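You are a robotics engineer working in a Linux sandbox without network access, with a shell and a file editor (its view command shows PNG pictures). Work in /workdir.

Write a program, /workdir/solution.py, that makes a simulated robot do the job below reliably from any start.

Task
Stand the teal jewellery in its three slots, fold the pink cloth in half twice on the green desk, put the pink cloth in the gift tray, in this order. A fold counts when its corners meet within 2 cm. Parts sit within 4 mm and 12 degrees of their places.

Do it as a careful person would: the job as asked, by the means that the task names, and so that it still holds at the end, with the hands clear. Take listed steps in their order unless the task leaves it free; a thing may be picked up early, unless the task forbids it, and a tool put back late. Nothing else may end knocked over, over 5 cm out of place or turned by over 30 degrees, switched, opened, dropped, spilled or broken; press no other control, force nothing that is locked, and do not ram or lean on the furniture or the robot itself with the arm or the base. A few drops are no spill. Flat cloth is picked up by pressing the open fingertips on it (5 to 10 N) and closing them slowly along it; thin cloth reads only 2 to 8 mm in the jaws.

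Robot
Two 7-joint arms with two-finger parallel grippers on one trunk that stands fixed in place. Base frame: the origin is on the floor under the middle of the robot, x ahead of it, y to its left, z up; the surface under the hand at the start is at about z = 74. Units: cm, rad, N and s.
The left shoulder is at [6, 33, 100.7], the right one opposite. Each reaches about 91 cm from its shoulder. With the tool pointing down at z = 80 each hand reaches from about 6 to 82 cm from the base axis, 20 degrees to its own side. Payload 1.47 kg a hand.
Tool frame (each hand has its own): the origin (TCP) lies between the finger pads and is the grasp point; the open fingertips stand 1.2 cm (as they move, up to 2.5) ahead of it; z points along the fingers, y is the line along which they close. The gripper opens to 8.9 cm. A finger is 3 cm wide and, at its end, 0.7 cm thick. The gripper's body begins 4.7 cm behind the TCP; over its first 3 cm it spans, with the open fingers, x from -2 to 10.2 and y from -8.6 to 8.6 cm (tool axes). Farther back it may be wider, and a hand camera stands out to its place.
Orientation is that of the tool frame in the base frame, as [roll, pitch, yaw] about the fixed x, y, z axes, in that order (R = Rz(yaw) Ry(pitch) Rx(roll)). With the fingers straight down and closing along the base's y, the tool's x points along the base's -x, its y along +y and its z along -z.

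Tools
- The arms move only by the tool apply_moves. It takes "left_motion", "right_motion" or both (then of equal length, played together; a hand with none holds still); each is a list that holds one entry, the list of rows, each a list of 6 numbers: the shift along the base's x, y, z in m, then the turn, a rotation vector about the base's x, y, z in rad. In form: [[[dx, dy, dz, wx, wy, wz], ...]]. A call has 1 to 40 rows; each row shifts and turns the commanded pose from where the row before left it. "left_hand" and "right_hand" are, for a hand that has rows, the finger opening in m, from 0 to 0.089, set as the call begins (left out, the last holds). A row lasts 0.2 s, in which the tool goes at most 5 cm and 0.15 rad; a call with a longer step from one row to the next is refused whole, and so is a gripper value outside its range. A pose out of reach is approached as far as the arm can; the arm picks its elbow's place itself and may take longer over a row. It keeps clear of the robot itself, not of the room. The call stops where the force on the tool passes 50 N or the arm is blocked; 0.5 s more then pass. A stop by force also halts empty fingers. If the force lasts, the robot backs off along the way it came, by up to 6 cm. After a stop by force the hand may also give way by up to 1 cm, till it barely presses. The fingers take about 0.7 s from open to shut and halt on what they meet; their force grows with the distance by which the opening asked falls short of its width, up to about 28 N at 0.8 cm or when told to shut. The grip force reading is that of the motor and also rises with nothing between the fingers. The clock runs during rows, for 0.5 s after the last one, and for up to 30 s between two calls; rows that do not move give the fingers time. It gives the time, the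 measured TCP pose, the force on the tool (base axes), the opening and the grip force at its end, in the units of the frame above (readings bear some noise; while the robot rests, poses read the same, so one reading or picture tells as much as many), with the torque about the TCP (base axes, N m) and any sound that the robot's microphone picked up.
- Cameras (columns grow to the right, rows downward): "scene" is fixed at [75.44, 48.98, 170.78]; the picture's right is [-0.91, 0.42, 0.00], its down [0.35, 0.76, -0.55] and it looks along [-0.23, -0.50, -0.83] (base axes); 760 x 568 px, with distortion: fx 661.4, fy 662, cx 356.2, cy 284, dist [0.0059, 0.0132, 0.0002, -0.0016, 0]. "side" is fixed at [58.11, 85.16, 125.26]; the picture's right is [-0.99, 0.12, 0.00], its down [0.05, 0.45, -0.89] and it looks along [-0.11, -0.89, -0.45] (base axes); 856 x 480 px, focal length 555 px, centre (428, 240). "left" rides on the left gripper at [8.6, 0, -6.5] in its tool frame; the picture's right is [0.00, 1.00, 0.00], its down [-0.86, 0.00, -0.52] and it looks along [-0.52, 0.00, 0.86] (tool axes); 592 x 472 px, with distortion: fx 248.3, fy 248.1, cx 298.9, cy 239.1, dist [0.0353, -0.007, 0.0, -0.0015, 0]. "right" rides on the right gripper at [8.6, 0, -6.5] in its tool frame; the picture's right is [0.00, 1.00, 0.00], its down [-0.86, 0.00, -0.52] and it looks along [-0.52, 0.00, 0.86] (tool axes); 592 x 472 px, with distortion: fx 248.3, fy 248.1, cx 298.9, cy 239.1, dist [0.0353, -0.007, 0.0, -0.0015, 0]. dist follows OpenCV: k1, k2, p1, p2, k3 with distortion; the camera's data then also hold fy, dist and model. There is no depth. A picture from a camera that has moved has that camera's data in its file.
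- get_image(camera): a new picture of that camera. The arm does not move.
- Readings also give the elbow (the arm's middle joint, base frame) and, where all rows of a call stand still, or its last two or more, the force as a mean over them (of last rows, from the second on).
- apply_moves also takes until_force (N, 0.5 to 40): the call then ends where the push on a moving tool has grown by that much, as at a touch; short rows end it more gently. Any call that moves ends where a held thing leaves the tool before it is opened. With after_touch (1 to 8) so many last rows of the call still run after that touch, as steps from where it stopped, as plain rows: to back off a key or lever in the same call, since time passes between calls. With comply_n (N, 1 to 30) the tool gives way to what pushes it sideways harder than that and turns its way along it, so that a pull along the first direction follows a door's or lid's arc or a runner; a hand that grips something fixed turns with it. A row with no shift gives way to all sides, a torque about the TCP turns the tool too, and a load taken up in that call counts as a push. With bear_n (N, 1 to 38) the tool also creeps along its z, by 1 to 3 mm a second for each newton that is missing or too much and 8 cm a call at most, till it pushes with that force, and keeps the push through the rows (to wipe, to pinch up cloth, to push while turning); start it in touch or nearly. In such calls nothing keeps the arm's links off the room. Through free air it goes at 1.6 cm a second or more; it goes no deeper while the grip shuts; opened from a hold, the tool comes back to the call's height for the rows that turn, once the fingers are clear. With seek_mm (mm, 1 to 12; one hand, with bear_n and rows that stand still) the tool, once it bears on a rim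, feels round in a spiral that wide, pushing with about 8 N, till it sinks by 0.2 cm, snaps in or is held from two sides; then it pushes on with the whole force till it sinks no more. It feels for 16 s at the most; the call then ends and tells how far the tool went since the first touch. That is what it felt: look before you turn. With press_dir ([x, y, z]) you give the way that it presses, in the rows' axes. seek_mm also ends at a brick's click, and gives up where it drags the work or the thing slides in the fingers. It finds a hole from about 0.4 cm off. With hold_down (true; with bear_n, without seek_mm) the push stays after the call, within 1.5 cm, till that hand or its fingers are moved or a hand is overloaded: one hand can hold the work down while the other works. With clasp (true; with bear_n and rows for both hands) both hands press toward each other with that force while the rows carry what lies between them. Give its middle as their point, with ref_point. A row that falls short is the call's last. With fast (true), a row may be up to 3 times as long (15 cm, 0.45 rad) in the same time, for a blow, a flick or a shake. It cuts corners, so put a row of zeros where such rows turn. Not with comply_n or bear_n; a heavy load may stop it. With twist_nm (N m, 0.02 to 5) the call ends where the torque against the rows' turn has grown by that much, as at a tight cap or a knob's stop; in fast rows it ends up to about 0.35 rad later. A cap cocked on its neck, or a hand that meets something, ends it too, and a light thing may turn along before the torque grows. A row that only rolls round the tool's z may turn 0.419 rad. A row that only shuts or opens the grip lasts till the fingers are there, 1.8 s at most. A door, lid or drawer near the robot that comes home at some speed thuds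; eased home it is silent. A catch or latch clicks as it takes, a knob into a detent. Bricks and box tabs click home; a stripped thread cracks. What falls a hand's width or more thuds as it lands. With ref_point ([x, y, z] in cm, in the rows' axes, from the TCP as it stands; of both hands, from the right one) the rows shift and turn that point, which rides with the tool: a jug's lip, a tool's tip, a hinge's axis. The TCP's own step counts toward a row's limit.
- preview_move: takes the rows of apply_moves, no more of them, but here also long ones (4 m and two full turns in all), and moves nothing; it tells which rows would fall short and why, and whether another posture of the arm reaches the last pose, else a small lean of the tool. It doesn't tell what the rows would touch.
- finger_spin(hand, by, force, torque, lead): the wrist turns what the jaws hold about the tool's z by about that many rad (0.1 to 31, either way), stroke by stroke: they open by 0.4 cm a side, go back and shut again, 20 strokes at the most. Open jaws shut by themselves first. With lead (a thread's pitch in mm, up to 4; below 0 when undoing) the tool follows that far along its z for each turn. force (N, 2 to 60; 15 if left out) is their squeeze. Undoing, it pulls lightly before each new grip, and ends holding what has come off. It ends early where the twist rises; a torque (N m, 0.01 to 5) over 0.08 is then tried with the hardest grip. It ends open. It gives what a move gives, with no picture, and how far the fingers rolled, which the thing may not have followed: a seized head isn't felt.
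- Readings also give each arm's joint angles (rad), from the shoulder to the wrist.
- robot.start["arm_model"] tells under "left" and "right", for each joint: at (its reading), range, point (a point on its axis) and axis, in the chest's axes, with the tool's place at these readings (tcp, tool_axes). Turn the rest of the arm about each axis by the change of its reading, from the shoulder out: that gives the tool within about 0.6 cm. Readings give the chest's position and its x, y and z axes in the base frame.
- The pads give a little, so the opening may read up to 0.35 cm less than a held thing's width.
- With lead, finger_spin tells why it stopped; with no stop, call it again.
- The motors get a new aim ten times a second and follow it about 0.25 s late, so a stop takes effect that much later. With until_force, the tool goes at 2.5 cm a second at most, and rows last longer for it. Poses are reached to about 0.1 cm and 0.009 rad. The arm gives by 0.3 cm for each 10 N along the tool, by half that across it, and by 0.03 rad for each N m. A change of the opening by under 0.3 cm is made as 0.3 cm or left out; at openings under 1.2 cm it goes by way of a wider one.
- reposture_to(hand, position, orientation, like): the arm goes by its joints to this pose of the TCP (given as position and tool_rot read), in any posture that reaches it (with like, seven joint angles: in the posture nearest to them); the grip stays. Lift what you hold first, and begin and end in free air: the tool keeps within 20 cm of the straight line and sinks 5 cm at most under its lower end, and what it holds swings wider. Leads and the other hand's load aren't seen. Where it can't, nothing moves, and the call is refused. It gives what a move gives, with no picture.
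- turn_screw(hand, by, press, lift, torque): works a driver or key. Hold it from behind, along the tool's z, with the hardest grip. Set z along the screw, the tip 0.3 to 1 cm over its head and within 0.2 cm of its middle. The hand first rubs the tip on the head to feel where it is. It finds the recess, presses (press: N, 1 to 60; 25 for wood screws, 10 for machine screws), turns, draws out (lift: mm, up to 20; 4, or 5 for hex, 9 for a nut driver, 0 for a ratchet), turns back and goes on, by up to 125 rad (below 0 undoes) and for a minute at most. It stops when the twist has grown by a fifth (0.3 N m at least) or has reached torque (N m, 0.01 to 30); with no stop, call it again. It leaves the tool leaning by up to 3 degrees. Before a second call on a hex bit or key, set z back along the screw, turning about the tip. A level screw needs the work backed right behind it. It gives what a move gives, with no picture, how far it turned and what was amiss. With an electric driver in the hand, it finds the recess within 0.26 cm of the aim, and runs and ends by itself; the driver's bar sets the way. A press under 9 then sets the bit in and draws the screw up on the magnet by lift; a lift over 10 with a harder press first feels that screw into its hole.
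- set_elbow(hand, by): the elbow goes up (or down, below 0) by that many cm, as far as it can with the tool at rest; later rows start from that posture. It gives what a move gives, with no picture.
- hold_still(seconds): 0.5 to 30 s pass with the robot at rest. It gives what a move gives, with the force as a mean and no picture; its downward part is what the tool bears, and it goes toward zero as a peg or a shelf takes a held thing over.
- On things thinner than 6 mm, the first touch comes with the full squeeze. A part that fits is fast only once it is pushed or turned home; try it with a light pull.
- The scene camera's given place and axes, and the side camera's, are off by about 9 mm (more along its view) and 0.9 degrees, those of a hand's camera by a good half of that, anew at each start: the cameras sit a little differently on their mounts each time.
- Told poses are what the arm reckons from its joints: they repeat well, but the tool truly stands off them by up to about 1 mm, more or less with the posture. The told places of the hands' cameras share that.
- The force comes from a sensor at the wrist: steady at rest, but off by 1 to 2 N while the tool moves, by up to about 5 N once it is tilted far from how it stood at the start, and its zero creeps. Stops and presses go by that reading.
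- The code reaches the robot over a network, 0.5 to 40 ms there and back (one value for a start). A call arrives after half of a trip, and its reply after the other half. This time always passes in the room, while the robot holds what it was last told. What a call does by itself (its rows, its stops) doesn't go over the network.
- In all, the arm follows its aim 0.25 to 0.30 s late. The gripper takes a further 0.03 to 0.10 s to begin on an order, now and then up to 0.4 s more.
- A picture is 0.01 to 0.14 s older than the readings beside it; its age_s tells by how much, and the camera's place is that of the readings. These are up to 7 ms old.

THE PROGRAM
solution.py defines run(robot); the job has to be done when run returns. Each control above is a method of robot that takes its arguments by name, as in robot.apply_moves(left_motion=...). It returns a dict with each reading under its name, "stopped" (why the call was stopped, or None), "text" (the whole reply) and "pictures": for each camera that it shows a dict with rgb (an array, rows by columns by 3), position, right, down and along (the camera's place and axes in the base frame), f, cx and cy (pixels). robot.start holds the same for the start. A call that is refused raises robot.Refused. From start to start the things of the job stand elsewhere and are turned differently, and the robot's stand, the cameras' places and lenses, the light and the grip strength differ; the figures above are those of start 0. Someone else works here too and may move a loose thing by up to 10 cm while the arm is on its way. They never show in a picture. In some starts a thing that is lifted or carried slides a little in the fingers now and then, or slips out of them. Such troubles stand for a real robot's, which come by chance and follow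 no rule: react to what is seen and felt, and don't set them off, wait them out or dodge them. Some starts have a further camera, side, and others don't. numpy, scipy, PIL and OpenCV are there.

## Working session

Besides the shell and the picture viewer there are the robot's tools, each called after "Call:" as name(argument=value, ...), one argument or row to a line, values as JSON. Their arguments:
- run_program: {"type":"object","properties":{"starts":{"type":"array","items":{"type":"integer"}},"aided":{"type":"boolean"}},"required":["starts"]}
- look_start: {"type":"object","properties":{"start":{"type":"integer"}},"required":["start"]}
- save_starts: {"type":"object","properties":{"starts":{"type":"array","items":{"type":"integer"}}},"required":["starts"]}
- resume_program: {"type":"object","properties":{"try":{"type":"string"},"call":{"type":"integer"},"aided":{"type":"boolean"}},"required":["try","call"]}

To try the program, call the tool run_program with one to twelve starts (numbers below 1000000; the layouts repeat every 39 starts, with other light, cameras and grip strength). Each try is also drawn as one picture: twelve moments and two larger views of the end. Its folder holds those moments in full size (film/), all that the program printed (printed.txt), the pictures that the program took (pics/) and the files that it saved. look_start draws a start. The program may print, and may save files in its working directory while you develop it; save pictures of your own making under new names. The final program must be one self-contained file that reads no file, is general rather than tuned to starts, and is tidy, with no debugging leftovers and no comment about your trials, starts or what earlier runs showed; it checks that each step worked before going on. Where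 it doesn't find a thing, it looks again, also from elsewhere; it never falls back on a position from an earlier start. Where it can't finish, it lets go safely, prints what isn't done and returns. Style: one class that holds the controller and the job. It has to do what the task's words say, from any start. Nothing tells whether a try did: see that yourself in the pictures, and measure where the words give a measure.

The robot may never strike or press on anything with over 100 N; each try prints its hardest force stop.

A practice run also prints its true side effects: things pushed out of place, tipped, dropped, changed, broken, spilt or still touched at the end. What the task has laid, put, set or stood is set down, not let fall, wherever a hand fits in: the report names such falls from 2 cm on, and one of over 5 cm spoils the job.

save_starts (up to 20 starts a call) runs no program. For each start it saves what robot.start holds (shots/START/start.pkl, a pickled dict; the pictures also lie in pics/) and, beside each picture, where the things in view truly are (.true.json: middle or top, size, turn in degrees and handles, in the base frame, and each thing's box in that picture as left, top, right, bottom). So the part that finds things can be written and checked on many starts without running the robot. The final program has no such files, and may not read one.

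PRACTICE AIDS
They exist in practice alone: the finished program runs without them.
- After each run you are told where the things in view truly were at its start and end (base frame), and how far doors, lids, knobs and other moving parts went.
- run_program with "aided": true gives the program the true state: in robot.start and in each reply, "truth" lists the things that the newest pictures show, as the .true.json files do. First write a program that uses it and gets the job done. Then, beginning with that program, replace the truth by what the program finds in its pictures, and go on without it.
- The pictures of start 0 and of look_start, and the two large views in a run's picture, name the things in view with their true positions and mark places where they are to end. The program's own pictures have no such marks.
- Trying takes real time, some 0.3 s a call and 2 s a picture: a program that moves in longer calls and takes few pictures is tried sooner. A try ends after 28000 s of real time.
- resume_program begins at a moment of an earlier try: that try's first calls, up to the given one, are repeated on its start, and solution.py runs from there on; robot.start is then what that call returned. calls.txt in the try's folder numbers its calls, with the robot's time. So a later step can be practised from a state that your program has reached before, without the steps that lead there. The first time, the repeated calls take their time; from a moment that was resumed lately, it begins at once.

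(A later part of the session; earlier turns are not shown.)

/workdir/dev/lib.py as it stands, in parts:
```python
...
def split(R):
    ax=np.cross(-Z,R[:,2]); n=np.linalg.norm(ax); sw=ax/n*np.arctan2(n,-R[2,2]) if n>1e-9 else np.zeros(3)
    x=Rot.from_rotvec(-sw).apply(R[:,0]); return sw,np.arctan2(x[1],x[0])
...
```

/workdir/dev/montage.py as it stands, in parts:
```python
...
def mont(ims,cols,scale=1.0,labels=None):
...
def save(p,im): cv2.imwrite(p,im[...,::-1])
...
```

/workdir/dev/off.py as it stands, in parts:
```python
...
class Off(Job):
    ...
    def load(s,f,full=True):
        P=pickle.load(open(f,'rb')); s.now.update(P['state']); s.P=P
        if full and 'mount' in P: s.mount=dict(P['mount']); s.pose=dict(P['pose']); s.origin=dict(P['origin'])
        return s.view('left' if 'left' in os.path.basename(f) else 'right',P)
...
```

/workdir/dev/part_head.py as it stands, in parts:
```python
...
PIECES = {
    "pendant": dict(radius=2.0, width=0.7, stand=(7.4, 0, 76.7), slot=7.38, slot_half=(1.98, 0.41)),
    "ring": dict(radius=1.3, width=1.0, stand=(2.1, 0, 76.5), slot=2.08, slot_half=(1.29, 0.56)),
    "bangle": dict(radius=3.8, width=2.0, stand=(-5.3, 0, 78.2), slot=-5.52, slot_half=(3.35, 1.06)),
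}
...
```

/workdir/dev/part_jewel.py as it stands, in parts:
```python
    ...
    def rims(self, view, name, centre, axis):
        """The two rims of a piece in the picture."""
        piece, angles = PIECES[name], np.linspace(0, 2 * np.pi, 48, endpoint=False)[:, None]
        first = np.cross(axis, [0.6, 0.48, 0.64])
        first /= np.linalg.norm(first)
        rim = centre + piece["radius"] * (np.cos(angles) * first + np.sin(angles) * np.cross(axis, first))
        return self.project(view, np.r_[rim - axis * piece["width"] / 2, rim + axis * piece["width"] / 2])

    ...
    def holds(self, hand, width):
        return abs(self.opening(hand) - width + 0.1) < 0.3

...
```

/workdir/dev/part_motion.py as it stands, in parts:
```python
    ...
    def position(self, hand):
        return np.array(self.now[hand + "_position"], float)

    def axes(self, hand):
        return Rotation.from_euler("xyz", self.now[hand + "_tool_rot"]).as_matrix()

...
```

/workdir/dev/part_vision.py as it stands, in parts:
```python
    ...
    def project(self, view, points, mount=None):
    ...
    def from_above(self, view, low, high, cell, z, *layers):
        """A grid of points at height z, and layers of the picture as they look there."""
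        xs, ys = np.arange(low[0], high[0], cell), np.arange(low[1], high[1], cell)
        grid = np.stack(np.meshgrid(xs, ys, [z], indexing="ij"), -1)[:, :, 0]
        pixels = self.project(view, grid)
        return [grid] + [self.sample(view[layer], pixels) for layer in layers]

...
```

```bash
cd /workdir; cat dev/part_jewel.py
```

```text
    # ------------------------------------------------------- seeing the pieces

    def stand(self, name, pose=None):
        """Centre and axis of a piece on the rest."""
        pose = self.pose["rest"] if pose is None else pose
        return place(pose, PIECES[name]["stand"]), unit(pose[2] + np.pi / 2)

    def seat(self, name):
        """Centre and axis of a piece in its slot."""
        piece, pose = PIECES[name], self.pose["tray"]
        return place(pose, (piece["slot"], SLOT_Y, piece["stand"][2] + INSERT_Z - REST_Z)), unit(pose[2] + np.pi / 2)

    def others(self, name):
        """Name, centre and axis of the other pieces."""
        return [(other, *(self.seat if other in self.seated else self.stand)(other))
                for other in PIECES if other != name]

    def rims(self, view, name, centre, axis):
        """The two rims of a piece in the picture."""
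        piece, angles = PIECES[name], np.linspace(0, 2 * np.pi, 48, endpoint=False)[:, None]
        first = np.cross(axis, [0.6, 0.48, 0.64])
        first /= np.linalg.norm(first)
        rim = centre + piece["radius"] * (np.cos(angles) * first + np.sin(angles) * np.cross(axis, first))
        return self.project(view, np.r_[rim - axis * piece["width"] / 2, rim + axis * piece["width"] / 2])

    def silhouette(self, view, name, centre, axis):
        mask, pixels = np.zeros(view["teal"].shape, np.uint8), self.rims(view, name, centre, axis)
        if (pixels > -999).all():
            cv2.fillConvexPoly(mask, cv2.convexHull(np.int32(pixels * 16)), 1, shift=4)
        return mask > 0

    def likeness(self, view, name, centre, axis):
        """How much of the piece's silhouette is teal, less what is teal just outside it."""
        shape = self.silhouette(view, name, centre, axis)
        border = grow(shape, 5) & ~grow(shape, 1)
        return (view["teal"][shape].sum() - view["teal"][border].sum()) / (shape.sum() + 1)

    def teal_blobs(self, view, name):
        """The pixels of each teal patch that is not one of the other pieces."""
        teal = view["teal"].copy()
        for other in self.others(name):
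            teal &= ~grow(self.silhouette(view, *other), 4)
        count, labels = cv2.connectedComponents(grow(teal, 4).astype(np.uint8))
        blobs = [np.argwhere(teal & (labels == label))[:, ::-1] for label in range(1, count)]
        return [blob for blob in blobs if len(blob) > 25]

    def fit_piece(self, views, name, near, shape, starts):
        """Fit `shape`, a function from parameters to centre and axis, to the teal patch nearest to a point."""
        compass = np.array([unit(a)[:2] for a in np.arange(24) * np.pi / 12]).T
        extents = []
        for view in views:
            spot = self.project(view, near)
            blobs = [b for b in self.teal_blobs(view, name) if np.linalg.norm(b - spot, axis=1).min() < 90]
            if not blobs:
                return None
            extents.append((max(blobs, key=len) @ compass).max(0) + 0.7)

        def misfits(x):
            return np.concatenate([(self.rims(view, name, *shape(x)) @ compass).max(0) - extent
                                   for view, extent in zip(views, extents)])

        rough = [least_squares(misfits, start, loss="soft_l1", max_nfev=30).x for start in starts]
        best = min((least_squares(misfits, x, loss="cauchy", max_nfev=30) for x in rough), key=lambda fit: fit.cost)
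        self.note("fit", name, best.x, np.median(np.abs(best.fun)))
        return best.x if np.median(np.abs(best.fun)) < 2 else None

    def offset_in_jaws(self, view, name, offset):
        """The held piece's centre in the tool frame: as it was taken, unless it is seen to have slid."""
        position, axes = self.position("right"), self.axes("right")
        seen = self.fit_piece([view], name, position + axes @ offset,
                              lambda xz: (position + axes @ [xz[0], 0, xz[1]], axes[:, 1]), [offset[[0, 2]]])
        if seen is None or np.linalg.norm(seen - offset[[0, 2]]) < 0.45:
            return offset
        return np.array([seen[0], 0, seen[1]])

    def spot_stray(self, name, near):
        """Roughly where a piece lies that is neither held nor on the rest: looked for near a point, then all over."""
        desk = self.pose["desk"]
        target = at(near, DESK_Z)
        poses = [("right", self.viewpoint("right", target, bearing("right", target), 24))]
        poses += [(hand, self.overview(hand, desk[1] + y)) for hand, y in (("right", -8), ("right", -30), ("left", 22))]
        for hand, goal in poses:
            if hand == "left":
                self.go_home("right")
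            self.travel({hand: goal}, width=OPEN)
            view = self.picture(hand)
            grid = self.from_above(view, desk[:2] - DESK_HALF, desk[:2] + DESK_HALF, 0.4, DESK_Z + 1.5)[0].reshape(-1, 3)
            pixels = self.project(view, grid)
            for blob in sorted(self.teal_blobs(view, name), key=len, reverse=True):
                apart = np.linalg.norm(pixels - (blob.min(0) + blob.max(0)) / 2, axis=1)
                if apart.min() < 8:
                    return grid[np.argmin(apart)]
        raise RuntimeError(f"the {name} was not found")

    def find_stray(self, name, near):
        """Centre and axis of a stray piece, and the hand that looked at it."""
        def shape(x):
            return x[:3], np.cos(x[4]) * unit(x[3]) + np.sin(x[4]) * UP

        for _ in range(3):
            near = self.spot_stray(name, near)
            hand = "left" if spare_reach("left", at(near, 84), tool(0)) > 2 else "right"
            self.go_home("right" if hand == "left" else "left")
            views = []
            for facing in bearing(hand, near) + np.array([-1.0, 1.0]):
                self.travel({hand: self.viewpoint(hand, near, facing, 14)}, width=OPEN)
                views.append(self.picture(hand))
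            starts = [np.r_[near, yaw, rise] for yaw in np.arange(4) * np.pi / 4 for rise in (0, 1.3)]
            found = self.fit_piece(views, name, near, shape, starts)
            if found is not None:
                centre, axis = shape(found)
                return centre, axis * np.copysign(1, axis[2]), hand
        raise RuntimeError(f"how the {name} lies could not be made out")

    # ------------------------------------------------------- moving the pieces

    def holds(self, hand, width):
        return abs(self.opening(hand) - width + 0.1) < 0.3

    def take(self, hand, position, axes, width, opening):
        """Come down over a thing of that width, grip it and lift it a little; the pose it was gripped at, or None."""
        self.travel({hand: (position + 3.5 * UP, axes)}, width=opening)
        self.go(hand, (position, axes), step=0.5, until_force=3)
        gripped = self.position(hand), self.axes(hand)
        if self.arrived(hand, position, 0.45):
            self.grip([hand], max(width - 0.8, 0))
        self.shift(hand, 2.5 * UP, step=1.25)
        if self.holds(hand, width) and self.now[hand + "_gripper_force"] > 6:
            return gripped
        self.shift(hand, 6 * UP, width=opening)
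        return None

    def face_pose(self, name, centre, facing, tilt):
        """The tool pose that takes a standing piece by its faces, no deeper than its slot will allow."""
        piece, axes = PIECES[name], tool(facing, tilt)
        clear = REST_Z + 0.45 - piece["stand"][2] + FINGER * np.sin(abs(tilt))
        return centre - (TIP + max(piece["radius"] - 2, clear / np.cos(tilt))) * axes[:, 2], axes

    def plan_piece(self, name, *places):
        """The least tilt that reaches the piece at all places (centre, axis), their facings, and what it spares."""
        def best(centre, axis, tilt):
            return max((min(self.spare("right", *self.face_pose(name, centre, facing, tilt), opening, 3), 3),
                        np.cos(facing - bearing("right", centre)), facing)
                       for facing in heading(axis) + np.array([1, -1]) * np.pi / 2)

        opening, plans = PIECES[name]["width"] + 2.4, []
        for tilt in np.radians(np.arange(0, 21 if name == "ring" else 36, 5)):
            spares, _, facings = zip(*(best(*place_, tilt) for place_ in places))
            plans.append((tilt, facings, min(*spares, 1.0)))
        return max(plans, key=lambda plan: plan[2])

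    def look_closely(self, thing, position, axes, back, height, **options):
        """Hover near a tool pose and refine the thing's pose; the picture, or None if the thing has moved."""
        hover = position - back * axes[:, 0] - height * axes[:, 2]
        self.travel({"right": (hover, axes)}, height=position[2] + 4, **options)
        self.call("hold_still", seconds=0.5)
        view = self.picture("right")
        pose = self.fit(view, thing, self.pose[thing], (0.6, 0.3, 0.15))
        if pose is None:
            return None
        self.pose[thing] = pose
        return view

    def on_rest(self, name):
        """Look whether the piece stands on the rest, and where the rest is now."""
        for _ in range(3):
            tilt, facings, _ = self.plan_piece(name, self.stand(name), self.seat(name))
            pose = self.face_pose(name, self.stand(name)[0], facings[0], tilt)
            view = self.look_closely("rest", *pose, 1, 10, width=PIECES[name]["width"] + 2.4)
            if view is not None and self.likeness(view, name, *self.stand(name)) > 0.4:
                return True
            before = self.pose["rest"]
            self.locate("rest", "right")
            if view is not None and np.linalg.norm(self.pose["rest"] - before) < 0.5:
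                break
        return False

    def take_by_faces(self, name, centre, axis):
        """Take a standing piece; its centre in the tool frame, or None."""
        tilt, facings, _ = self.plan_piece(name, (centre, axis), self.seat(name))
        width = PIECES[name]["width"]
        position, axes = self.face_pose(name, centre, facings[0], tilt)
        opening = next((o for o in width + np.array([2.4, 1.4]) if self.headroom(name, position, axes, o) > 0), width + 0.7)
        gripped = self.take("right", position, axes, width, opening)
        return gripped and (centre - gripped[0]) @ gripped[1] * [1, 0, 1]

    def ground(self, name, points):
        """The height of what stands on the desk at these points, apart from the named piece and the cloth."""
        tray, heights = self.pose["tray"], np.full(len(points), DESK_Z)
        heights[gap_to_box(self.pose["rest"], REST_HALF, points) < 0.15] = REST_Z
        heights[gap_to_box(tray, TRAY_HALF, points) < 0.15] = RIM_Z
        inside = gap_to_box(tray, np.array(TRAY_HALF) - 0.55, points) == 0
        heights[inside] = np.where(unplace(tray, points[inside])[:, 1] > 6, INSERT_Z, DESK_Z + 0.4)
        for other, centre, axis in self.others(name):
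            radius, width = PIECES[other]["radius"], PIECES[other]["width"]
            heights[gap_to_box((*centre[:2], heading(axis)), (width / 2, radius), points) < 0.2] = centre[2] + radius
        return heights

    def headroom(self, name, position, axes, opening):
        """How far the tips of the opened fingers stay above what stands round a piece."""
        tips = [(x, side * (opening / 2 + y), tip_at(opening))
                for x in np.linspace(-FINGER, FINGER, 9) for y in (0, 0.4, 0.8) for side in (-1, 1)]
        tips = position + np.array(tips) @ axes.T
        return (tips[:, 2] - self.ground(name, tips)).min()

    def take_across(self, hand, name, centre, axis):
        """Take a piece across its diameter, sticking out at the side; its centre in the tool frame, or None."""
        radius, width = PIECES[name]["radius"], PIECES[name]["width"]
        opening, options = min(2 * radius + 1.4, OPEN), []
        low = centre[2] - max(width / 2 - 0.15, 0.3 if axis[2] < 0.95 else 0)
        for facing in heading(axis) + np.radians(np.arange(0, 360, 10 if axis[2] > 0.95 else 180)):
            for tilt in np.radians([0, 15, 30]):
                axes = tool(facing, tilt)
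                tips = at(centre + (1.1 if radius < FINGER else 0.5) * unit(facing), low + FINGER * np.sin(tilt) / 2)
                position = tips - tip_at(2 * radius) * axes[:, 2]
                spare = self.spare(hand, position, axes, opening, 4)
                options.append((min(spare, 1), min(self.headroom(name, position, axes, opening), -0.1), -tilt,
                                np.cos(facing - bearing(hand, centre)), facing, position))
        _, _, tilt, _, facing, position = max(options, key=lambda option: option[:4])
        gripped = self.take(hand, position, tool(facing, -tilt), 2 * radius, opening)
        return gripped and (centre - gripped[0]) @ gripped[1] * [1, 0, 1]

    def set_down(self, hand, name):
        """Lay the held piece on a free part of the desk that both hands reach; where it was laid."""
        desk = self.pose["desk"]
        spots = np.mgrid[-20:-10:2.0, -20:35:2.0, 0:1].reshape(3, -1).T + at(desk, 82)
        room = np.minimum(gap_to_box(self.pose["tray"], TRAY_HALF, spots), gap_to_box(self.pose["rest"], REST_HALF, spots))
        spot = max(zip(spots, room), key=lambda s: min(s[1], *(spare_reach(h, s[0], tool(0)) + 3 for h in SIDE)))[0]
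        self.travel({hand: (spot, tool(bearing(hand, spot)))}, height=86)
        self.go(hand, (at(spot, DESK_Z), None), step=0.5, until_force=2)
        self.grip([hand], min(self.opening(hand) + 1.5, OPEN))
        self.shift(hand, 9 * UP)
        return spot

    def hand_over(self, name, offset):
        """Pass a piece that the left hand holds across to the right hand, by its faces; its centre there, or None."""
        radius, width = PIECES[name]["radius"], PIECES[name]["width"]
        middle = np.array([max(self.pose["desk"][0] - 11, 44), 0, 87.5])
        giving, taking = tool(np.pi / 2, -np.pi / 4), tool(0, np.pi / 4, np.pi / 2)
        taken = np.array([0, 0, TIP + max(radius - 2, 0.6)])
        self.travel({"right": (middle - taking @ (taken + [0, 0, 9]), taking)}, width=width + 2)
        self.travel({"left": (middle - giving @ offset, giving)})
        if self.holds("left", 2 * radius):
            goal = self.position("left") + self.axes("left") @ offset - taking @ taken
            self.go("right", (goal - 2 * taking[:, 2], taking))
            self.go("right", (goal, taking), step=0.3, until_force=3)
            self.grip(["right"], max(width - 0.8, 0))
        passed = self.holds("right", width)
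        if passed:
            self.grip(["left"], min(2 * radius + 1.5, OPEN), rows=2)
        else:
            self.grip(["right"], width + 2)
        self.move({hand: [(self.position(hand) + [0, SIDE[hand] * 8, 1], None)] for hand in SIDE})
        if self.holds("left", 2 * radius):
            self.go_home("right")
            self.set_down("left", name)
        self.go_home("left")
        return taken if passed else None

    def take_stray(self, name, near):
        """Get a stray piece into the right hand, by its faces; its centre in the tool frame, or None."""
        centre, axis, hand = self.find_stray(name, near)
        self.note("stray", name, centre, axis, hand)
        if axis[2] < 0.55:
            self.go_home("left")
            return self.take_by_faces(name, centre, axis)
        offset = self.take_across(hand, name, centre, axis)
        if offset is not None and hand == "left" and self.axes(hand)[:, 2] @ -axis > 0.97:
            return self.hand_over(name, offset)
        if offset is not None:
            self.set_down(hand, name)
        self.go_home("left")
        return None

    def insert(self, name, offset):
        """Stand the held piece in its slot, feeling for it sideways if it meets the edge."""
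        piece, tilt = PIECES[name], np.arccos(min(-self.axes("right")[2, 2], 1))
        if tilt > np.radians(37) or self.plan_piece(name, self.seat(name))[0] > tilt:
            tilt = self.plan_piece(name, self.seat(name))[0]
        for _ in range(3):
            centre, axis = self.seat(name)
            facing = max(heading(axis) + np.array([1, -1]) * np.pi / 2, key=lambda facing: (
                min(self.spare("right", centre - tool(facing, tilt) @ offset, tool(facing, tilt), piece["width"], 3), 3),
                np.cos(facing - bearing("right", centre))))
            view = self.look_closely("tray", centre - tool(facing, tilt) @ offset, tool(facing, tilt), 4, 8)
            if not self.holds("right", piece["width"]):
                return
            if view is None:
                self.locate("tray", "right")
                continue
            offset = self.offset_in_jaws(view, name, offset)
            centre, axis = self.seat(name)
            axes = tool(nearest_facing(axis, facing), tilt)
            home, depth = centre - axes @ offset, INSERT_Z - centre[2] + piece["radius"]
            self.go("right", (home + (depth + 3) * UP, axes), (home + (depth + 1) * UP, axes), step=3)
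            for aside in np.array([0, 1, -1, 2, -2, 3, -3]) * 0.07:
                if not self.holds("right", piece["width"]):
                    return
                above = home + aside * axis + (depth + 0.5) * UP
                self.go("right", (above, axes), step=0.5)
                self.go("right", (at(above, home[2] - 0.8), axes), step=0.25, until_force=5)
                self.note("touch", aside, self.position("right") - home, self.force("right"))
                if self.position("right")[2] < home[2] + 0.55 * depth:
                    self.grip(["right"], piece["width"] + 2)
                    self.shift("right", 4 * UP, step=2)
                    return
                self.shift("right", 0.5 * UP)
        raise RuntimeError(f"the {name} does not go into its slot")

    def in_slot(self, name):
        """Look whether the piece stands in its slot."""
        tilt, facings, _ = self.plan_piece(name, self.seat(name))
        for _ in range(2):
            view = self.look_closely("tray", *self.face_pose(name, self.seat(name)[0], facings[0], tilt), 4, 9)
            if view is not None:
                self.note("in slot", name, self.likeness(view, name, *self.seat(name)))
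                return self.likeness(view, name, *self.seat(name)) > 0.55
            self.locate("tray", "right")
        return False

    def stand_piece(self, name):
        """Bring a piece from the rest to its slot, and from wherever it gets to if it slips."""
        left_rest = False
        for _ in range(10):
            centre, axis = self.seat(name)
            pull = max(range(12), key=lambda pull: self.plan_piece(name, (centre - pull * unit(0), axis))[2])
            near = self.position("right") if left_rest else self.stand(name)[0]
            if pull and not left_rest:
                self.relocate("tray", self.pose["tray"] - [pull + 1, 0, 0], 0.1)
            if not left_rest and self.on_rest(name):
                offset = self.take_by_faces(name, *self.stand(name))
            else:
                offset, left_rest = self.take_stray(name, near), True
            if offset is not None:
                left_rest = True
                self.insert(name, offset)
                near = self.position("right")
                if np.linalg.norm((near - self.seat(name)[0])[:2]) < 7 and self.in_slot(name):
                    return self.seated.append(name)
        raise RuntimeError(f"the {name} could not be brought to its slot")

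    def stand_jewellery(self):
        self.go_home("left")
        for name in PIECES:
            self.stand_piece(name)

    # --------------------------------------------------- making room on the desk

    def plan_hold(self, name, goal):
        """The best hold for bringing a thing to a goal pose: a function from pose to tool pose, and what it spares."""
        def hold(point, facing, tilt):
            def tool_pose(pose):
                axes = tool(pose[2] + facing, tilt)
                return place(pose, point) + FINGER * np.sin(tilt) * UP - (TIP - 0.2) * axes[:, 2], axes

            return tool_pose, min(2.0, *(self.spare("right", *tool_pose(pose), min(thickness + 3.5, OPEN), 8)
                                         for pose in (self.pose[name], goal)))

        thickness, holds = HOLDS[name]
        return max((hold(point, facing, tilt) for tilt in np.radians([0, 10, 20, 30]) for point, facing in holds),
                   key=lambda option: option[1])

    def relocate(self, name, goal, lift):
        """Take hold of the rest or the tray and bring it to the goal pose, `lift` above the desk."""
        thickness = HOLDS[name][0]
        for _ in range(4):
            self.grip(["right"], min(thickness + 3.5, OPEN), rows=1)
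            if self.look_closely(name, *self.plan_hold(name, goal)[0](self.pose[name]), 1, 12) is None:
                self.locate(name, "right")
                continue
            tool_pose = self.plan_hold(name, goal)[0]
            (start, start_axes), (end, end_axes) = tool_pose(self.pose[name]), tool_pose(goal)
            self.travel({"right": (start + 3 * UP, start_axes)})
            if self.go("right", (start, start_axes), step=0.5, until_force=4):
                self.grip(["right"], max(thickness - 1, 0))
                self.go("right", (start + lift * UP, start_axes), (end + lift * UP, end_axes),
                        (end + min(lift, 0.8) * UP, end_axes), step=2.5 if lift > 0.5 else 0.7)
                self.go("right", (end - 0.4 * UP, end_axes), step=0.3, until_force=4)
                self.grip(["right"], min(thickness + 3.5, OPEN))
            self.shift("right", 8 * UP, step=2.5)
            self.pose[name] = goal
            self.locate(name, "right")
            error = self.pose[name] - goal
            self.note("relocated", name, error)
            if np.linalg.norm(error[:2]) < 1.5 and abs(np.sin(error[2])) < 0.15:
                return
        raise RuntimeError(f"the {name} could not be moved")

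    def lift_between(self, start, goal):
        """How high the rest has to be carried on the straight way between two poses."""
        body = [(x, y, 0) for x in (-10.5, -5, 0, 5, 10.5) for y in (-3, 3)]
        swept = np.array([place(pose, body) for pose in np.linspace(start, goal, 12)])
        if min(np.linalg.norm(swept - at(self.seat(name)[0], 0), axis=-1).min() for name in PIECES) < 9:
            return 10.0
        return 4.5 if gap_to_box(self.pose["tray"], TRAY_HALF, swept).min() < 1.5 else 1.5

    def park_rest(self):
        """Set the empty rest aside, so that the desk's left part is free for the cloth."""
        desk, tray, rest = (self.pose[name] for name in ("desk", "tray", "rest"))
        body = [(x, y, 0) for x in (-10.5, -5, 0, 5, 10.5) for y in (-3, 3)]
        options = []
        for yaw in rest[2] + np.radians(np.arange(-90, 91, 15)):
            centres = np.mgrid[-22:12:1.5, -42:10:1.5, 0:1].reshape(3, -1).T + at(desk, 0)
            points = centres[:, None] + place((0, 0, yaw), body)
            free = self.on_desk(points, 1).all(1) & (gap_to_box(tray, TRAY_HALF, points).min(1) > 3)
            free &= np.linalg.norm(centres - at(self.seat("bangle")[0], 0), axis=1) > 13
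            for centre, reach_left in zip(centres[free], points[free, :, 1].max(1)):
                cost = 3 * max(reach_left - desk[1] + 5, 0) + np.linalg.norm(centre[:2] - rest[:2]) / 5
                options.append((cost + abs(yaw - rest[2]), np.r_[centre[:2], yaw]))
        options = sorted(options, key=lambda option: option[0])[:300]
        options.sort(key=lambda option: option[0] + 1.5 * self.lift_between(rest, option[1]))
        for _, goal in options:
            if self.plan_hold("rest", goal)[1] > 1:
                self.origin["rest"] = rest
                return self.relocate("rest", goal, self.lift_between(rest, goal))
        raise RuntimeError("there is no room to set the rest aside")

    def put_back(self):
        goal = self.origin["rest"]
        self.relocate("rest", goal, self.lift_between(self.pose["rest"], goal))
```

```bash
cd /workdir; cat dev/part_tail.py dev/part_debug.py; cat dev/off.py; cat dev/t6.py; cat dev/lib.py; ls runs | tail -30
```

```text
    # ------------------------------------------------------------------- job

    def run(self):
        try:
            self.survey()
            self.stand_jewellery()
            self.todo.pop(0)
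            self.park_rest()
            self.put_back()
        except (RuntimeError, self.robot.Refused) as trouble:
            print(f"Stopped: {trouble}. Not done: {'; '.join(self.todo)}.")
        self.go_home(*SIDE)


def run(robot):
    Job(robot).run()

import pickle, time, traceback
np.set_printoptions(precision=2, suppress=True, linewidth=200)
class Dev(Job):
    def __init__(self, robot):
        super().__init__(robot); self.n = 0; self.T = {}; self.calls = 0; self.t0 = time.time()
        self.f = open('log.txt', 'w', buffering=1); self.see(robot.start)
    def see(self, o):
        if o.get('truth'): self.T.update({t['name']: t for t in o['truth']})
    def note(self, *a):
        print(f"{self.now['clock']:6.1f} #{self.calls}", *[np.round(x, 2) if isinstance(x, (float, np.ndarray)) else x for x in a], file=self.f)
    def call(self, control, **k):
        o = super().call(control, **k); self.see(o); self.calls += 1
        hs = [h for h in SIDE if h + '_motion' in k or k.get('hand') == h]
        for h in hs:
            print(f"   {self.now['clock']:6.1f} #{self.calls} {control[:5]} {h[0]} n{len(k.get(h + '_motion', [[]])[0])}", self.position(h), 'F', self.force(h), 'w', self.opening(h), self.now[h + '_gripper_force'],
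                  'q', np.array(self.now[h + '_joint angles']), (o.get('stopped') or '')[:70], *[l[:110] for l in o['text'].split('\n') if 'reach' in l or 'sound' in l or 'heard' in l or 'short' in l], file=self.f)
        return o
    def view(self, hand, shot):
        v = super().view(hand, shot); self.n += 1; v['n'] = self.n
        cv2.imwrite(f'p{self.n:03d}_{hand}.jpg', shot['rgb'][..., ::-1], [cv2.IMWRITE_JPEG_QUALITY, 92])
        state = {k: x for k, x in self.now.items() if k.startswith(('left_', 'right_', 'clock'))}
        pickle.dump(dict(shot, hand=hand, state=state, truth=dict(self.T), mount=dict(self.mount), pose=dict(self.pose), origin=dict(self.origin), calls=self.calls), open(f'p{self.n:03d}_{hand}.pkl', 'wb'))
        c = self.T.get('pink cloth')
        for nm in PIECES:
            t = self.T.get('teal resin ' + nm)
            if t and hand == 'right' and np.linalg.norm(np.array(t['centre']) - self.position(hand)) < 7: self.note('true offset', nm, (np.array(t['centre']) - self.position(hand)) @ self.axes(hand), t['tilt'])
        self.note('pic', self.n, hand, *([c['own_corners'], c['lies_open']] if c and self.cloth_log else []))
        return v
    cloth_log = False
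    def calibrate(self, views):
        super().calibrate(views); self.note('mount', self.mount, self.pose)
def run(robot):
    job = Dev(robot)
    try: MAIN(job)
    except Exception: traceback.print_exc(file=job.f); print(traceback.format_exc()[-400:])
    job.note('real', time.time() - job.t0)
def MAIN(job): job.run()
"""offline Job"""
import sys,glob,pickle,time,os; sys.path.insert(0,'/workdir/dev')
from job import *
from montage import mont,save
import types
class Off(Job):
    def __init__(s,start=None):
        super().__init__(types.SimpleNamespace(start=start or {}))
    def note(s,*a): print(*a)
    def load(s,f,full=True):
        P=pickle.load(open(f,'rb')); s.now.update(P['state']); s.P=P
        if full and 'mount' in P: s.mount=dict(P['mount']); s.pose=dict(P['pose']); s.origin=dict(P['origin'])
        return s.view('left' if 'left' in os.path.basename(f) else 'right',P)
def tposes(T): return {'tray':np.r_[T['blue gift tray']['centre'][:2],np.radians(T['blue gift tray']['yaw'])],'rest':np.r_[T['jewellery rest']['centre'][:2],np.radians(T['jewellery rest']['yaw'])],'desk':np.r_[T['green desk']['top'][:2],0]}
from off import *
j=Off(); j.note=lambda *a:None
for d in sorted(glob.glob('runs/024_start*')):
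    for f in sorted(glob.glob(d+'/p0[12]*right.pkl')):
        v=j.load(f); T=j.P['truth']
        for k,n in enumerate(PIECES):
            c=np.array(T['teal resin '+n]['centre']); o=(c-j.position('right'))@j.axes('right')
            if np.linalg.norm(o)<6 and j.holds('right',PIECES[n]['width']):
                j.seated=list(PIECES)[:k]; position, axes = j.position("right"), j.axes("right")
                x=j.fit_piece([v],n,c,lambda xz: (position + axes @ [xz[0], 0, xz[1]], axes[:, 1]),[o[[0,2]]+0.3])
                print(d[-3:],n,o,None if x is None else x-o[[0,2]])
import numpy as np, pickle, time, os, cv2
from scipy.spatial.transform import Rotation as Rot
from kin import Arm, rot
np.set_printoptions(precision=2,suppress=True,linewidth=160)
FLIP=np.diag([1.,-1,-1]); Z=np.array([0,0,1.])
SH={'left':np.array([6,33,100.7]),'right':np.array([6,-33,100.7])}
rad=np.radians
def wrap(a): return (a+np.pi)%(2*np.pi)-np.pi
def U(a): return np.array([np.cos(a),np.sin(a),0.])
def tool(phi,tilt=0.,toward=0.):
    return rot(np.cross(U(toward),Z),tilt)@rot(Z,phi)@FLIP
def split(R):
    ax=np.cross(-Z,R[:,2]); n=np.linalg.norm(ax); sw=ax/n*np.arctan2(n,-R[2,2]) if n>1e-9 else np.zeros(3)
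    x=Rot.from_rotvec(-sw).apply(R[:,0]); return sw,np.arctan2(x[1],x[0])
def az(h,p): return np.arctan2(p[1]-SH[h][1],p[0]-SH[h][0])
class J:
    def __init__(s,r):
        s.r=r; s.last=dict(r.start); s.n=0; s.T={}
        s.arm={h:Arm(r.start,h) for h in SH} if 'arm_model' in r.start else pickle.load(open('/workdir/dev/arms.pkl','rb'))
        s.note(r.start)
    def note(s,o):
        s.last.update(o)
        if o.get('truth'): s.T.update({t['name']:t for t in o['truth']})
        return o
    def p(s,h): return np.array(s.last[h+'_position'])
    def R(s,h): return Rot.from_euler('xyz',s.last[h+'_tool_rot']).as_matrix()
    def q(s,h): return np.array(s.last[h+'_joint angles'])
    quiet=False
    def log(s,tag,hs):
        if s.quiet: return
        o=s.last
        for h in hs: print(f"{o['clock']:6.1f} {tag} {h}",s.p(h),'F',o[h+'_ft_force'],'w',o[h+'_gripper_width'],o[h+'_gripper_force'],'q',s.q(h),(o['stopped'] or '')[:60],[l for l in o['text'].split('\n') if 'reach' in l or 'sound' in l or 'heard' in l])
    def repost(s,h,p,R):
        q,e=s.arm[h].ik(np.array(p,float),R,[(-1 if h=='left' else 1)*az(h,p),0.3,0,1.6,0,1.2,0])
        s.note(s.r.reposture_to(hand=h,position=list(map(float,p)),orientation=list(Rot.from_matrix(R).as_euler('xyz')),like=list(q))); s.log('repost',[h])
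    def go(s,v=4.,w=None,n=None,rv=0.13,**k):
        """go(left=[(p,R),..],right=...)"""
        paths={h:k.pop(h) for h in list(k) if h in SH}
        paths={h:(P if isinstance(P,list) else [P]) for h,P in paths.items()}
        keys={}
        for h,P in paths.items():
            p=s.p(h); sw,ph=split(s.R(h)); ref=az(h,p)+(1 if h=='left' else -1)*s.q(h)[6]
            K=[np.r_[p,sw,ref+wrap(ph-ref)]]
            for p,R in P:
                if R is None: K.append(np.r_[p,K[-1][3:]]); continue
                sw,ph=split(R); a=az(h,p); K.append(np.r_[p,sw,a+wrap(ph-a)])
            keys[h]=np.array(K)
        m=len(next(iter(keys.values()))); rows={h:[] for h in keys}
        Rof=lambda k:Rot.from_rotvec(k[3:6])*Rot.from_matrix(rot(Z,k[6])@FLIP)
        for i in range(m-1):
            c=n or int(max(1,*[np.ceil(max(np.linalg.norm(K[i+1,:3]-K[i,:3])/v,(np.linalg.norm(K[i+1,3:6]-K[i,3:6])+abs(K[i+1,6]-K[i,6]))/rv)) for K in keys.values()]))
            for h,K in keys.items():
                for t in range(c):
                    a=K[i]+(K[i+1]-K[i])*t/c; b=K[i]+(K[i+1]-K[i])*(t+1)/c
                    rows[h].append([float(x) for x in np.r_[(b[:3]-a[:3])/100,(Rof(b)*Rof(a).inv()).as_rotvec()]])
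        N=len(next(iter(rows.values())))
        for a in range(0,N,40):
            kk=dict(k); kk.update({h+'_motion':[r[a:a+40]] for h,r in rows.items()})
            if w is not None and a==0: kk.update({h+'_hand':(w[h] if isinstance(w,dict) else w)/100 for h in rows})
            o=s.note(s.r.apply_moves(**kk))
            if o['stopped']: break
        s.log('go',keys); return o
    def grip(s,h,w,n=4,**k):
        hs=[h] if isinstance(h,str) else h
        for h in hs: k.update({h+'_motion':[[[0]*6]*n],h+'_hand':w/100})
        o=s.note(s.r.apply_moves(**k)); s.log('grip',hs); return o
    def wait(s,t): s.note(s.r.hold_still(seconds=t))
    def pic(s,c,tag=''):
        o=s.note(s.r.get_image(camera=c)); s.n+=1
        P=o['pictures'][c]; P=dict(P); P['truth']=dict(s.T); P['state']={k:v for k,v in s.last.items() if k.startswith(('left_','right_','clock'))}
        pickle.dump(P,open(f'p{s.n:02d}_{c}{tag}.pkl','wb')); cv2.imwrite(f'p{s.n:02d}_{c}{tag}.png',P['rgb'][...,::-1])
        if 'pink cloth' in s.T: print('   pic',s.n,c,s.T['pink cloth']['own_corners'],s.T['pink cloth']['lies_open'])
        return P
    def corners(s): return np.array(s.T['pink cloth']['own_corners'])
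    def pinch(s,h,xy,phi,w=3,f=6,tilt=0,toward=0,R=None):
        R=tool(phi,tilt,toward) if R is None else R
        s.go(**{h:(np.r_[xy[:2],81],R)},w=w)
        s.go(**{h:(np.r_[xy[:2],77.5],R)},v=2)
        s.go(**{h:(np.r_[xy[:2],75],R)},v=0.5,until_force=2)
        s.grip(h,0,n=5,bear_n=f)
    def look(s,c=None,h='left'):
        c=np.array(s.T['pink cloth']['centre']) if c is None else c
        s.go(**{h:([c[0]-14,c[1],100],tool(0,rad(30),0))},w=8.9); return s.pic(h)
    def pinch(s,h,xy,phi,w=4,f=7,tilt=0,toward=0,R=None):
        R=tool(phi,tilt,toward) if R is None else R
        s.go(**{h:[(np.r_[xy[:2],84],R),(np.r_[xy[:2],77.6],R)]},w=w)
        s.go(**{h:(np.r_[xy[:2],75],R)},v=0.5,until_force=2)
        s.note(s.r.apply_moves(**{h+'_motion':[[[0]*6]*3]},bear_n=f)); s.log('bear',[h])
        s.grip(h,0,n=5,bear_n=f)
    def stretch(s,x,y,z,d0,fmax=3):
        for d in np.arange(d0,22,0.5):
            s.go(left=([x,y+d,z],None),right=([x,y-d,z],None),v=0.5)
            if abs(s.last['left_ft_force'][1]-s.last['right_ft_force'][1])>fmax: break
        return d
    def pinch(s,h,xy,phi,w=4,f=7,tilt=0,mid=0.6):
        """tilt about the closing line; the low edge of the tips lands on xy"""
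        R=tool(phi,abs(tilt),phi if tilt>=0 else phi+np.pi)
        off=R@[-1.5*np.sign(tilt)*min(1,abs(tilt)/0.2),0,2.5]
        c=np.r_[xy[:2],74]-off
        s.go(**{h:[(c+[0,0,7],R),(c+[0,0,1],R)]},w=w)
        s.go(**{h:(c-[0,0,1.5],R)},v=0.5,until_force=2)
        s.note(s.r.apply_moves(**{h+'_motion':[[[0]*6]*3]},bear_n=f,press_dir=[0,0,-1])); s.log('bear',[h])
        s.grip(h,mid,n=3,bear_n=f,press_dir=[0,0,-1])
        if mid: s.grip(h,0,n=3)
    def tipat(s,xy,phi,tilt=0,z=74):
        R=tool(phi,abs(tilt),phi if tilt>=0 else phi+np.pi)
        return np.r_[xy[:2],z]-R@[-1.5*np.sign(tilt)*min(1,abs(tilt)/0.2),0,2.5],R
    def slide(s,moves,f=3):
        """moves: hand -> (xy,phi,tilt,shift)"""
        for h,(xy,phi,tilt,d) in moves.items():
            c,R=s.tipat(xy,phi,tilt)
            s.go(**{h:[(c+[0,0,7],R),(c+[0,0,1],R)]},w=0)
            s.go(**{h:(c-[0,0,1.5],R)},v=0.5,until_force=2)
        s.note(s.r.apply_moves(**{h+'_motion':[[[0]*6]*3] for h in moves},bear_n=f,press_dir=[0,0,-1])); s.log('bear',moves)
        s.go(**{h:(s.p(h)+np.r_[m[3],0],None) for h,m in moves.items()},v=0.5,bear_n=f,press_dir=[0,0,-1])
        s.go(**{h:(s.p(h)+[0,0,8],None) for h in moves})
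    def both_look(s,c=None):
        s.go(right=([45,-25,100],tool(0)),w=8.9); return s.look(c)
    def press_pinch(s,h,xy,phi,w=4,f=7,tilt=0,mid=0.9,hi=5):
        c,R=s.tipat(xy,phi,tilt)
        s.go(**{h:[(c+[0,0,hi],R),(c+[0,0,1.0],R)]},w=w)
        s.go(**{h:(c-[0,0,1.5],R)},v=0.5,until_force=2)
        s.note(s.r.apply_moves(**{h+'_motion':[[[0]*6]*3]},bear_n=f,press_dir=[0,0,-1]))
        s.grip(h,mid,n=2,bear_n=f,press_dir=[0,0,-1]); s.grip(h,0,n=3)
        print('PINCH',h,xy,s.p(h),s.last[h+'_gripper_width'],s.last[h+'_gripper_force'])
        s.go(**{h:(s.p(h)+[0,0,0.6],None)})
016_start0
017_start0
018_start0
019_start0
020_start0
021_start0
022_start1
022_start11
022_start14
022_start18
022_start22
022_start24
022_start25
022_start28
022_start3
022_start35
022_start38
022_start9
023_start14
023_start25
023_start3
023_start9
024_start100
024_start101
024_start102
024_start104
024_start105
024_start113
024_start130
024_start131
```

```bash
cd /workdir; cat dev/m.py dev/montage.py dev/truth.py; cat > dev/t7.py <<'E'
from off import *
j=Off(); j.note=lambda *a:None
ims=[]
for d in sorted(glob.glob('runs/024_start*'))[:5]:
    for f in sorted(glob.glob(d+'/p0[12]*right.pkl')):
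        v=j.load(f); T=j.P['truth']
        for k,n in enumerate(PIECES):
            c=np.array(T['teal resin '+n]['centre']); o=(c-j.position('right'))@j.axes('right')
            if np.linalg.norm(o)<6 and j.holds('right',PIECES[n]['width']):
                im=v['rgb'].astype(np.uint8).copy()
                p=j.project(v,c); x,y=int(p[0]),int(p[1])
                S=2
                big=cv2.resize(im,None,fx=S,fy=S)
                for q in j.rims(v,n,c,j.axes('right')[:,1]): cv2.circle(big,(int(q[0]*S+.5),int(q[1]*S+.5)),1,(255,0,0),-1)
                cs,_=cv2.findContours(cv2.resize(v['teal'].astype(np.uint8),None,fx=S,fy=S,interpolation=0),cv2.RETR_LIST,cv2.CHAIN_APPROX_NONE)
                cv2.drawContours(big,cs,-1,(255,255,0),1)
                big=np.pad(big,((200,200),(200,200),(0,0)))
                ims.append(big[y*S+200-170:y*S+200+170,x*S+200-110:x*S+200+110])
ims=ims[:12]
while len(ims)%6: ims.append(ims[0]*0)
cv2.imwrite('view/a.png',np.vstack([np.hstack(ims[i:i+6]) for i in range(0,len(ims),6)])[...,::-1])
E
python3 dev/t7.py
```

```text
#!/usr/bin/env python3
"""m.py out cols scale files..."""
import sys,cv2,os
sys.path.insert(0,'/workdir/dev')
from montage import mont,save
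out,cols,scale=sys.argv[1],int(sys.argv[2]),float(sys.argv[3]); fs=sys.argv[4:]
ims=[cv2.imread(f)[...,::-1] for f in fs]
save('/workdir/view/'+out+'.png',mont(ims,cols,scale,[os.path.basename(f)[:-4] for f in fs]))
import pickle,sys,numpy as np,cv2
def mont(ims,cols,scale=1.0,labels=None):
    h=max(i.shape[0] for i in ims); w=max(i.shape[1] for i in ims)
    rows=(len(ims)+cols-1)//cols
    M=np.zeros((rows*h,cols*w,3),np.uint8)
    for k,i in enumerate(ims):
        i=i.copy()
        if labels: cv2.putText(i,str(labels[k]),(5,28),0,0.9,(255,255,0),2)
        M[k//cols*h:k//cols*h+i.shape[0],k%cols*w:k%cols*w+i.shape[1]]=i
    return cv2.resize(M,None,fx=scale,fy=scale,interpolation=cv2.INTER_AREA)
def save(p,im): cv2.imwrite(p,im[...,::-1])
if __name__=='__main__':
    for a in range(0,39,13):
        ims=[pickle.load(open(f'shots/{s}/start.pkl','rb'))['pictures']['scene']['rgb'] for s in range(a,a+13)]
        save(f'view/scene_{a}.png',mont(ims,4,0.6,list(range(a,a+13))))
import json,glob,pickle,numpy as np
def truth(s):
    T={}
    for f in glob.glob(f'/workdir/shots/{s}/pics/*.true.json'):
        for t in json.load(open(f))['things']: T[t['name']]=t
    return T
def start(s): return pickle.load(open(f'/workdir/shots/{s}/start.pkl','rb'))
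```

View /workdir/view/a.png

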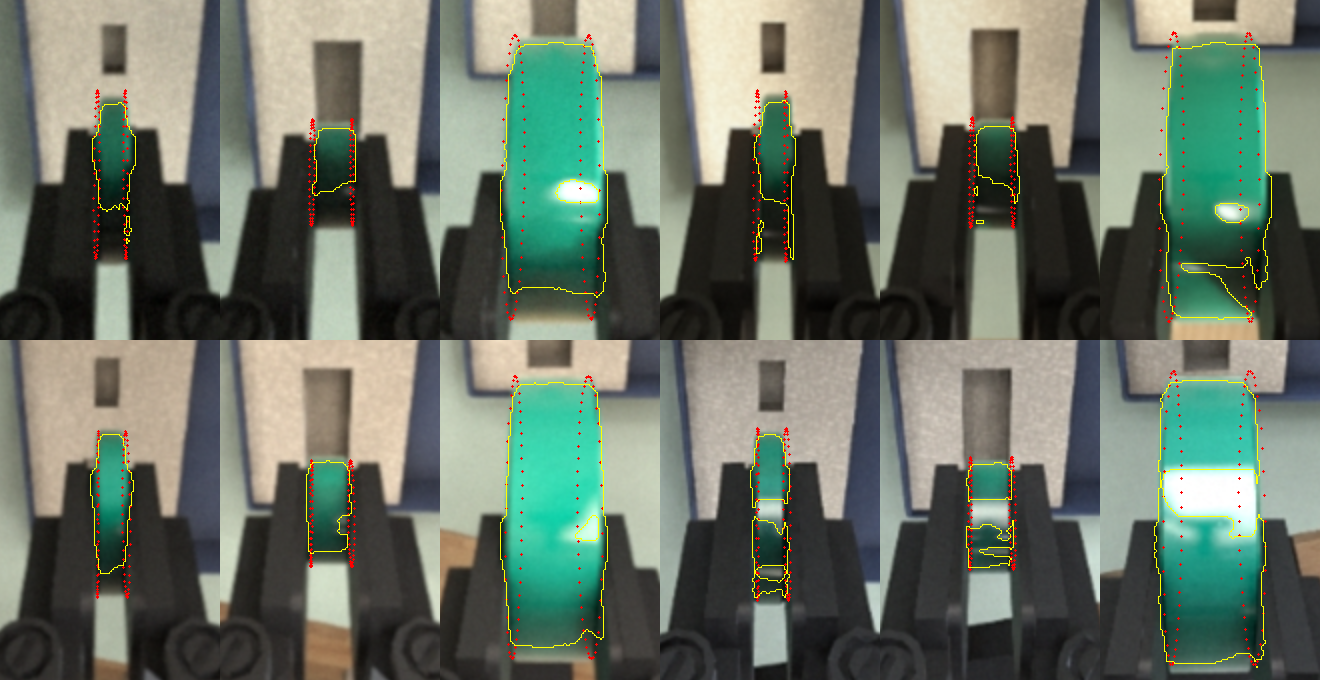

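```bash
cd /workdir; which gcc cc g++ clang; python3 -c "import numba" ; python3 -c "import mujoco"; nproc; cat > dev/t8.py <<'E'
from off import *
j=Off(); j.note=lambda *a:None
ims=[];lab=[]
for d in sorted(glob.glob('runs/02[24]_start*')):
    fs=sorted(glob.glob(d+'/p*left.pkl'))
    try: v=j.load(fs[2])
    except Exception as e: continue
    T=j.P['truth']; c=T.get('pink cloth')
    if not c: continue
    cc=np.array(c['centre'])
    grid,rgb=j.from_above(v,cc[:2]-16,cc[:2]+16,0.1,75.5,'rgb')
    im=np.ascontiguousarray(rgb[::-1,::-1].clip(0,255).astype(np.uint8))
    for k,q in enumerate(c['own_corners']):
        u=(160-(q[1]-cc[1])*10,160-(q[0]-cc[0])*10)
        cv2.circle(im,(int(u[0]),int(u[1])),4,(0,0,255),-1); cv2.putText(im,str(k),(int(u[0])+5,int(u[1])),0,0.5,(0,0,255),1)
    ims.append(im); lab.append(d.split('start')[1]); print(lab[-1],c['own_corners'],c['lies_open'],c['size'])
save('view/a.png',mont(ims,5,1,lab))
print(c)
E
python3 dev/t8.py
```

```text
2which: no gcc in (/usr/local/sbin:/usr/local/bin:/usr/sbin:/usr/bin:/sbin:/bin)
which: no cc in (/usr/local/sbin:/usr/local/bin:/usr/sbin:/usr/bin:/sbin:/bin)
which: no g++ in (/usr/local/sbin:/usr/local/bin:/usr/sbin:/usr/bin:/sbin:/bin)
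which: no clang in (/usr/local/sbin:/usr/local/bin:/usr/sbin:/usr/bin:/sbin:/bin)
Traceback (most recent call last):
  File "<string>", line 1, in <module>
    import numba
ModuleNotFoundError: No module named 'numba'
Traceback (most recent call last):
  File "/workdir/dev/t8.py", line 16, in <module>
    ims.append(im); lab.append(d.split('start')[1]); print(lab[-1],c['own_corners'],c['lies_open'],c['size'])
                                                                                                   ~^^^^^^^^
KeyError: 'size'
```

View /workdir/view/a.png

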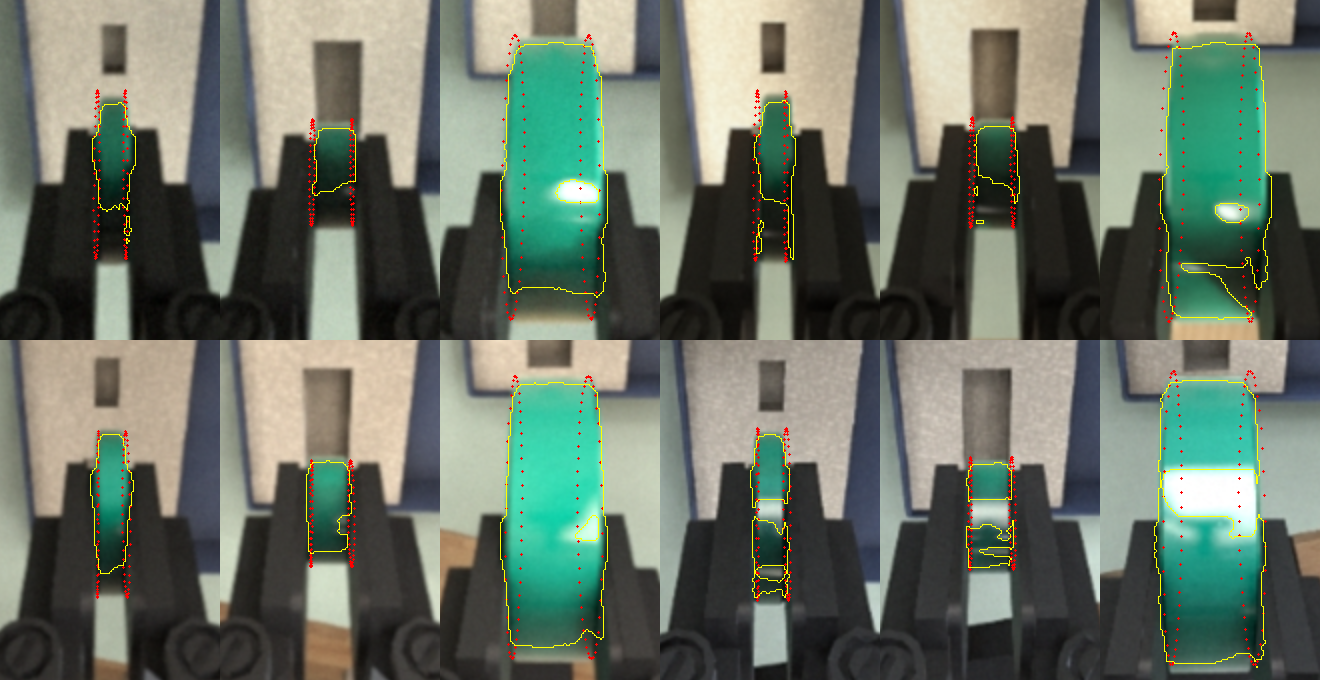

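```bash
cd /workdir; sed -i "s/,c\['size'\])/)/" dev/t8.py; python3 dev/t8.py
```

```text
100 [[83.1, 3.3, 74.1], [76.5, 11.1, 74.1], [87.8, 23.8, 74.1], [83.0, 22.5, 77.2]] 0.22
101 [[65.6, 4.0, 74.1], [57.4, 11.2, 74.2], [65.5, 25.7, 74.1], [63.1, 23.5, 76.5]] 0.22
102 [[70.2, -6.0, 74.1], [60.1, -1.4, 74.1], [66.4, 15.5, 74.1], [68.8, 13.3, 74.1]] 0.27
104 [[64.3, 10.0, 74.1], [56.7, 16.1, 74.1], [64.7, 31.3, 74.1], [68.5, 28.9, 74.1]] 0.27
105 [[62.9, 13.9, 74.1], [52.4, 17.6, 74.1], [53.6, 31.9, 74.1], [49.7, 29.0, 76.9]] 0.2
113 [[76.3, 13.0, 74.1], [68.0, 20.2, 74.1], [75.6, 33.9, 74.1], [73.7, 31.6, 77.1]] 0.22
130 [[75.5, 2.4, 74.1], [68.8, 10.1, 74.1], [80.5, 24.0, 74.1], [72.9, 20.6, 75.8]] 0.23
131 [[72.8, 7.4, 74.1], [67.4, 18.2, 74.1], [80.2, 28.4, 74.1], [73.5, 26.5, 76.2]] 0.23
{'name': 'pink cloth', 'centre': [72.5, 18.4, 75.8], 'corners': [[67.3, 7.8, 74.4], [72.2, 6.2, 74.1], [80.2, 28.4, 74.1], [69.5, 28.5, 74.7]], 'top_z': 79.8, 'own_corners': [[72.8, 7.4, 74.1], [67.4, 18.2, 74.1], [80.2, 28.4, 74.1], [73.5, 26.5, 76.2]], 'lies_open': 0.23}
```

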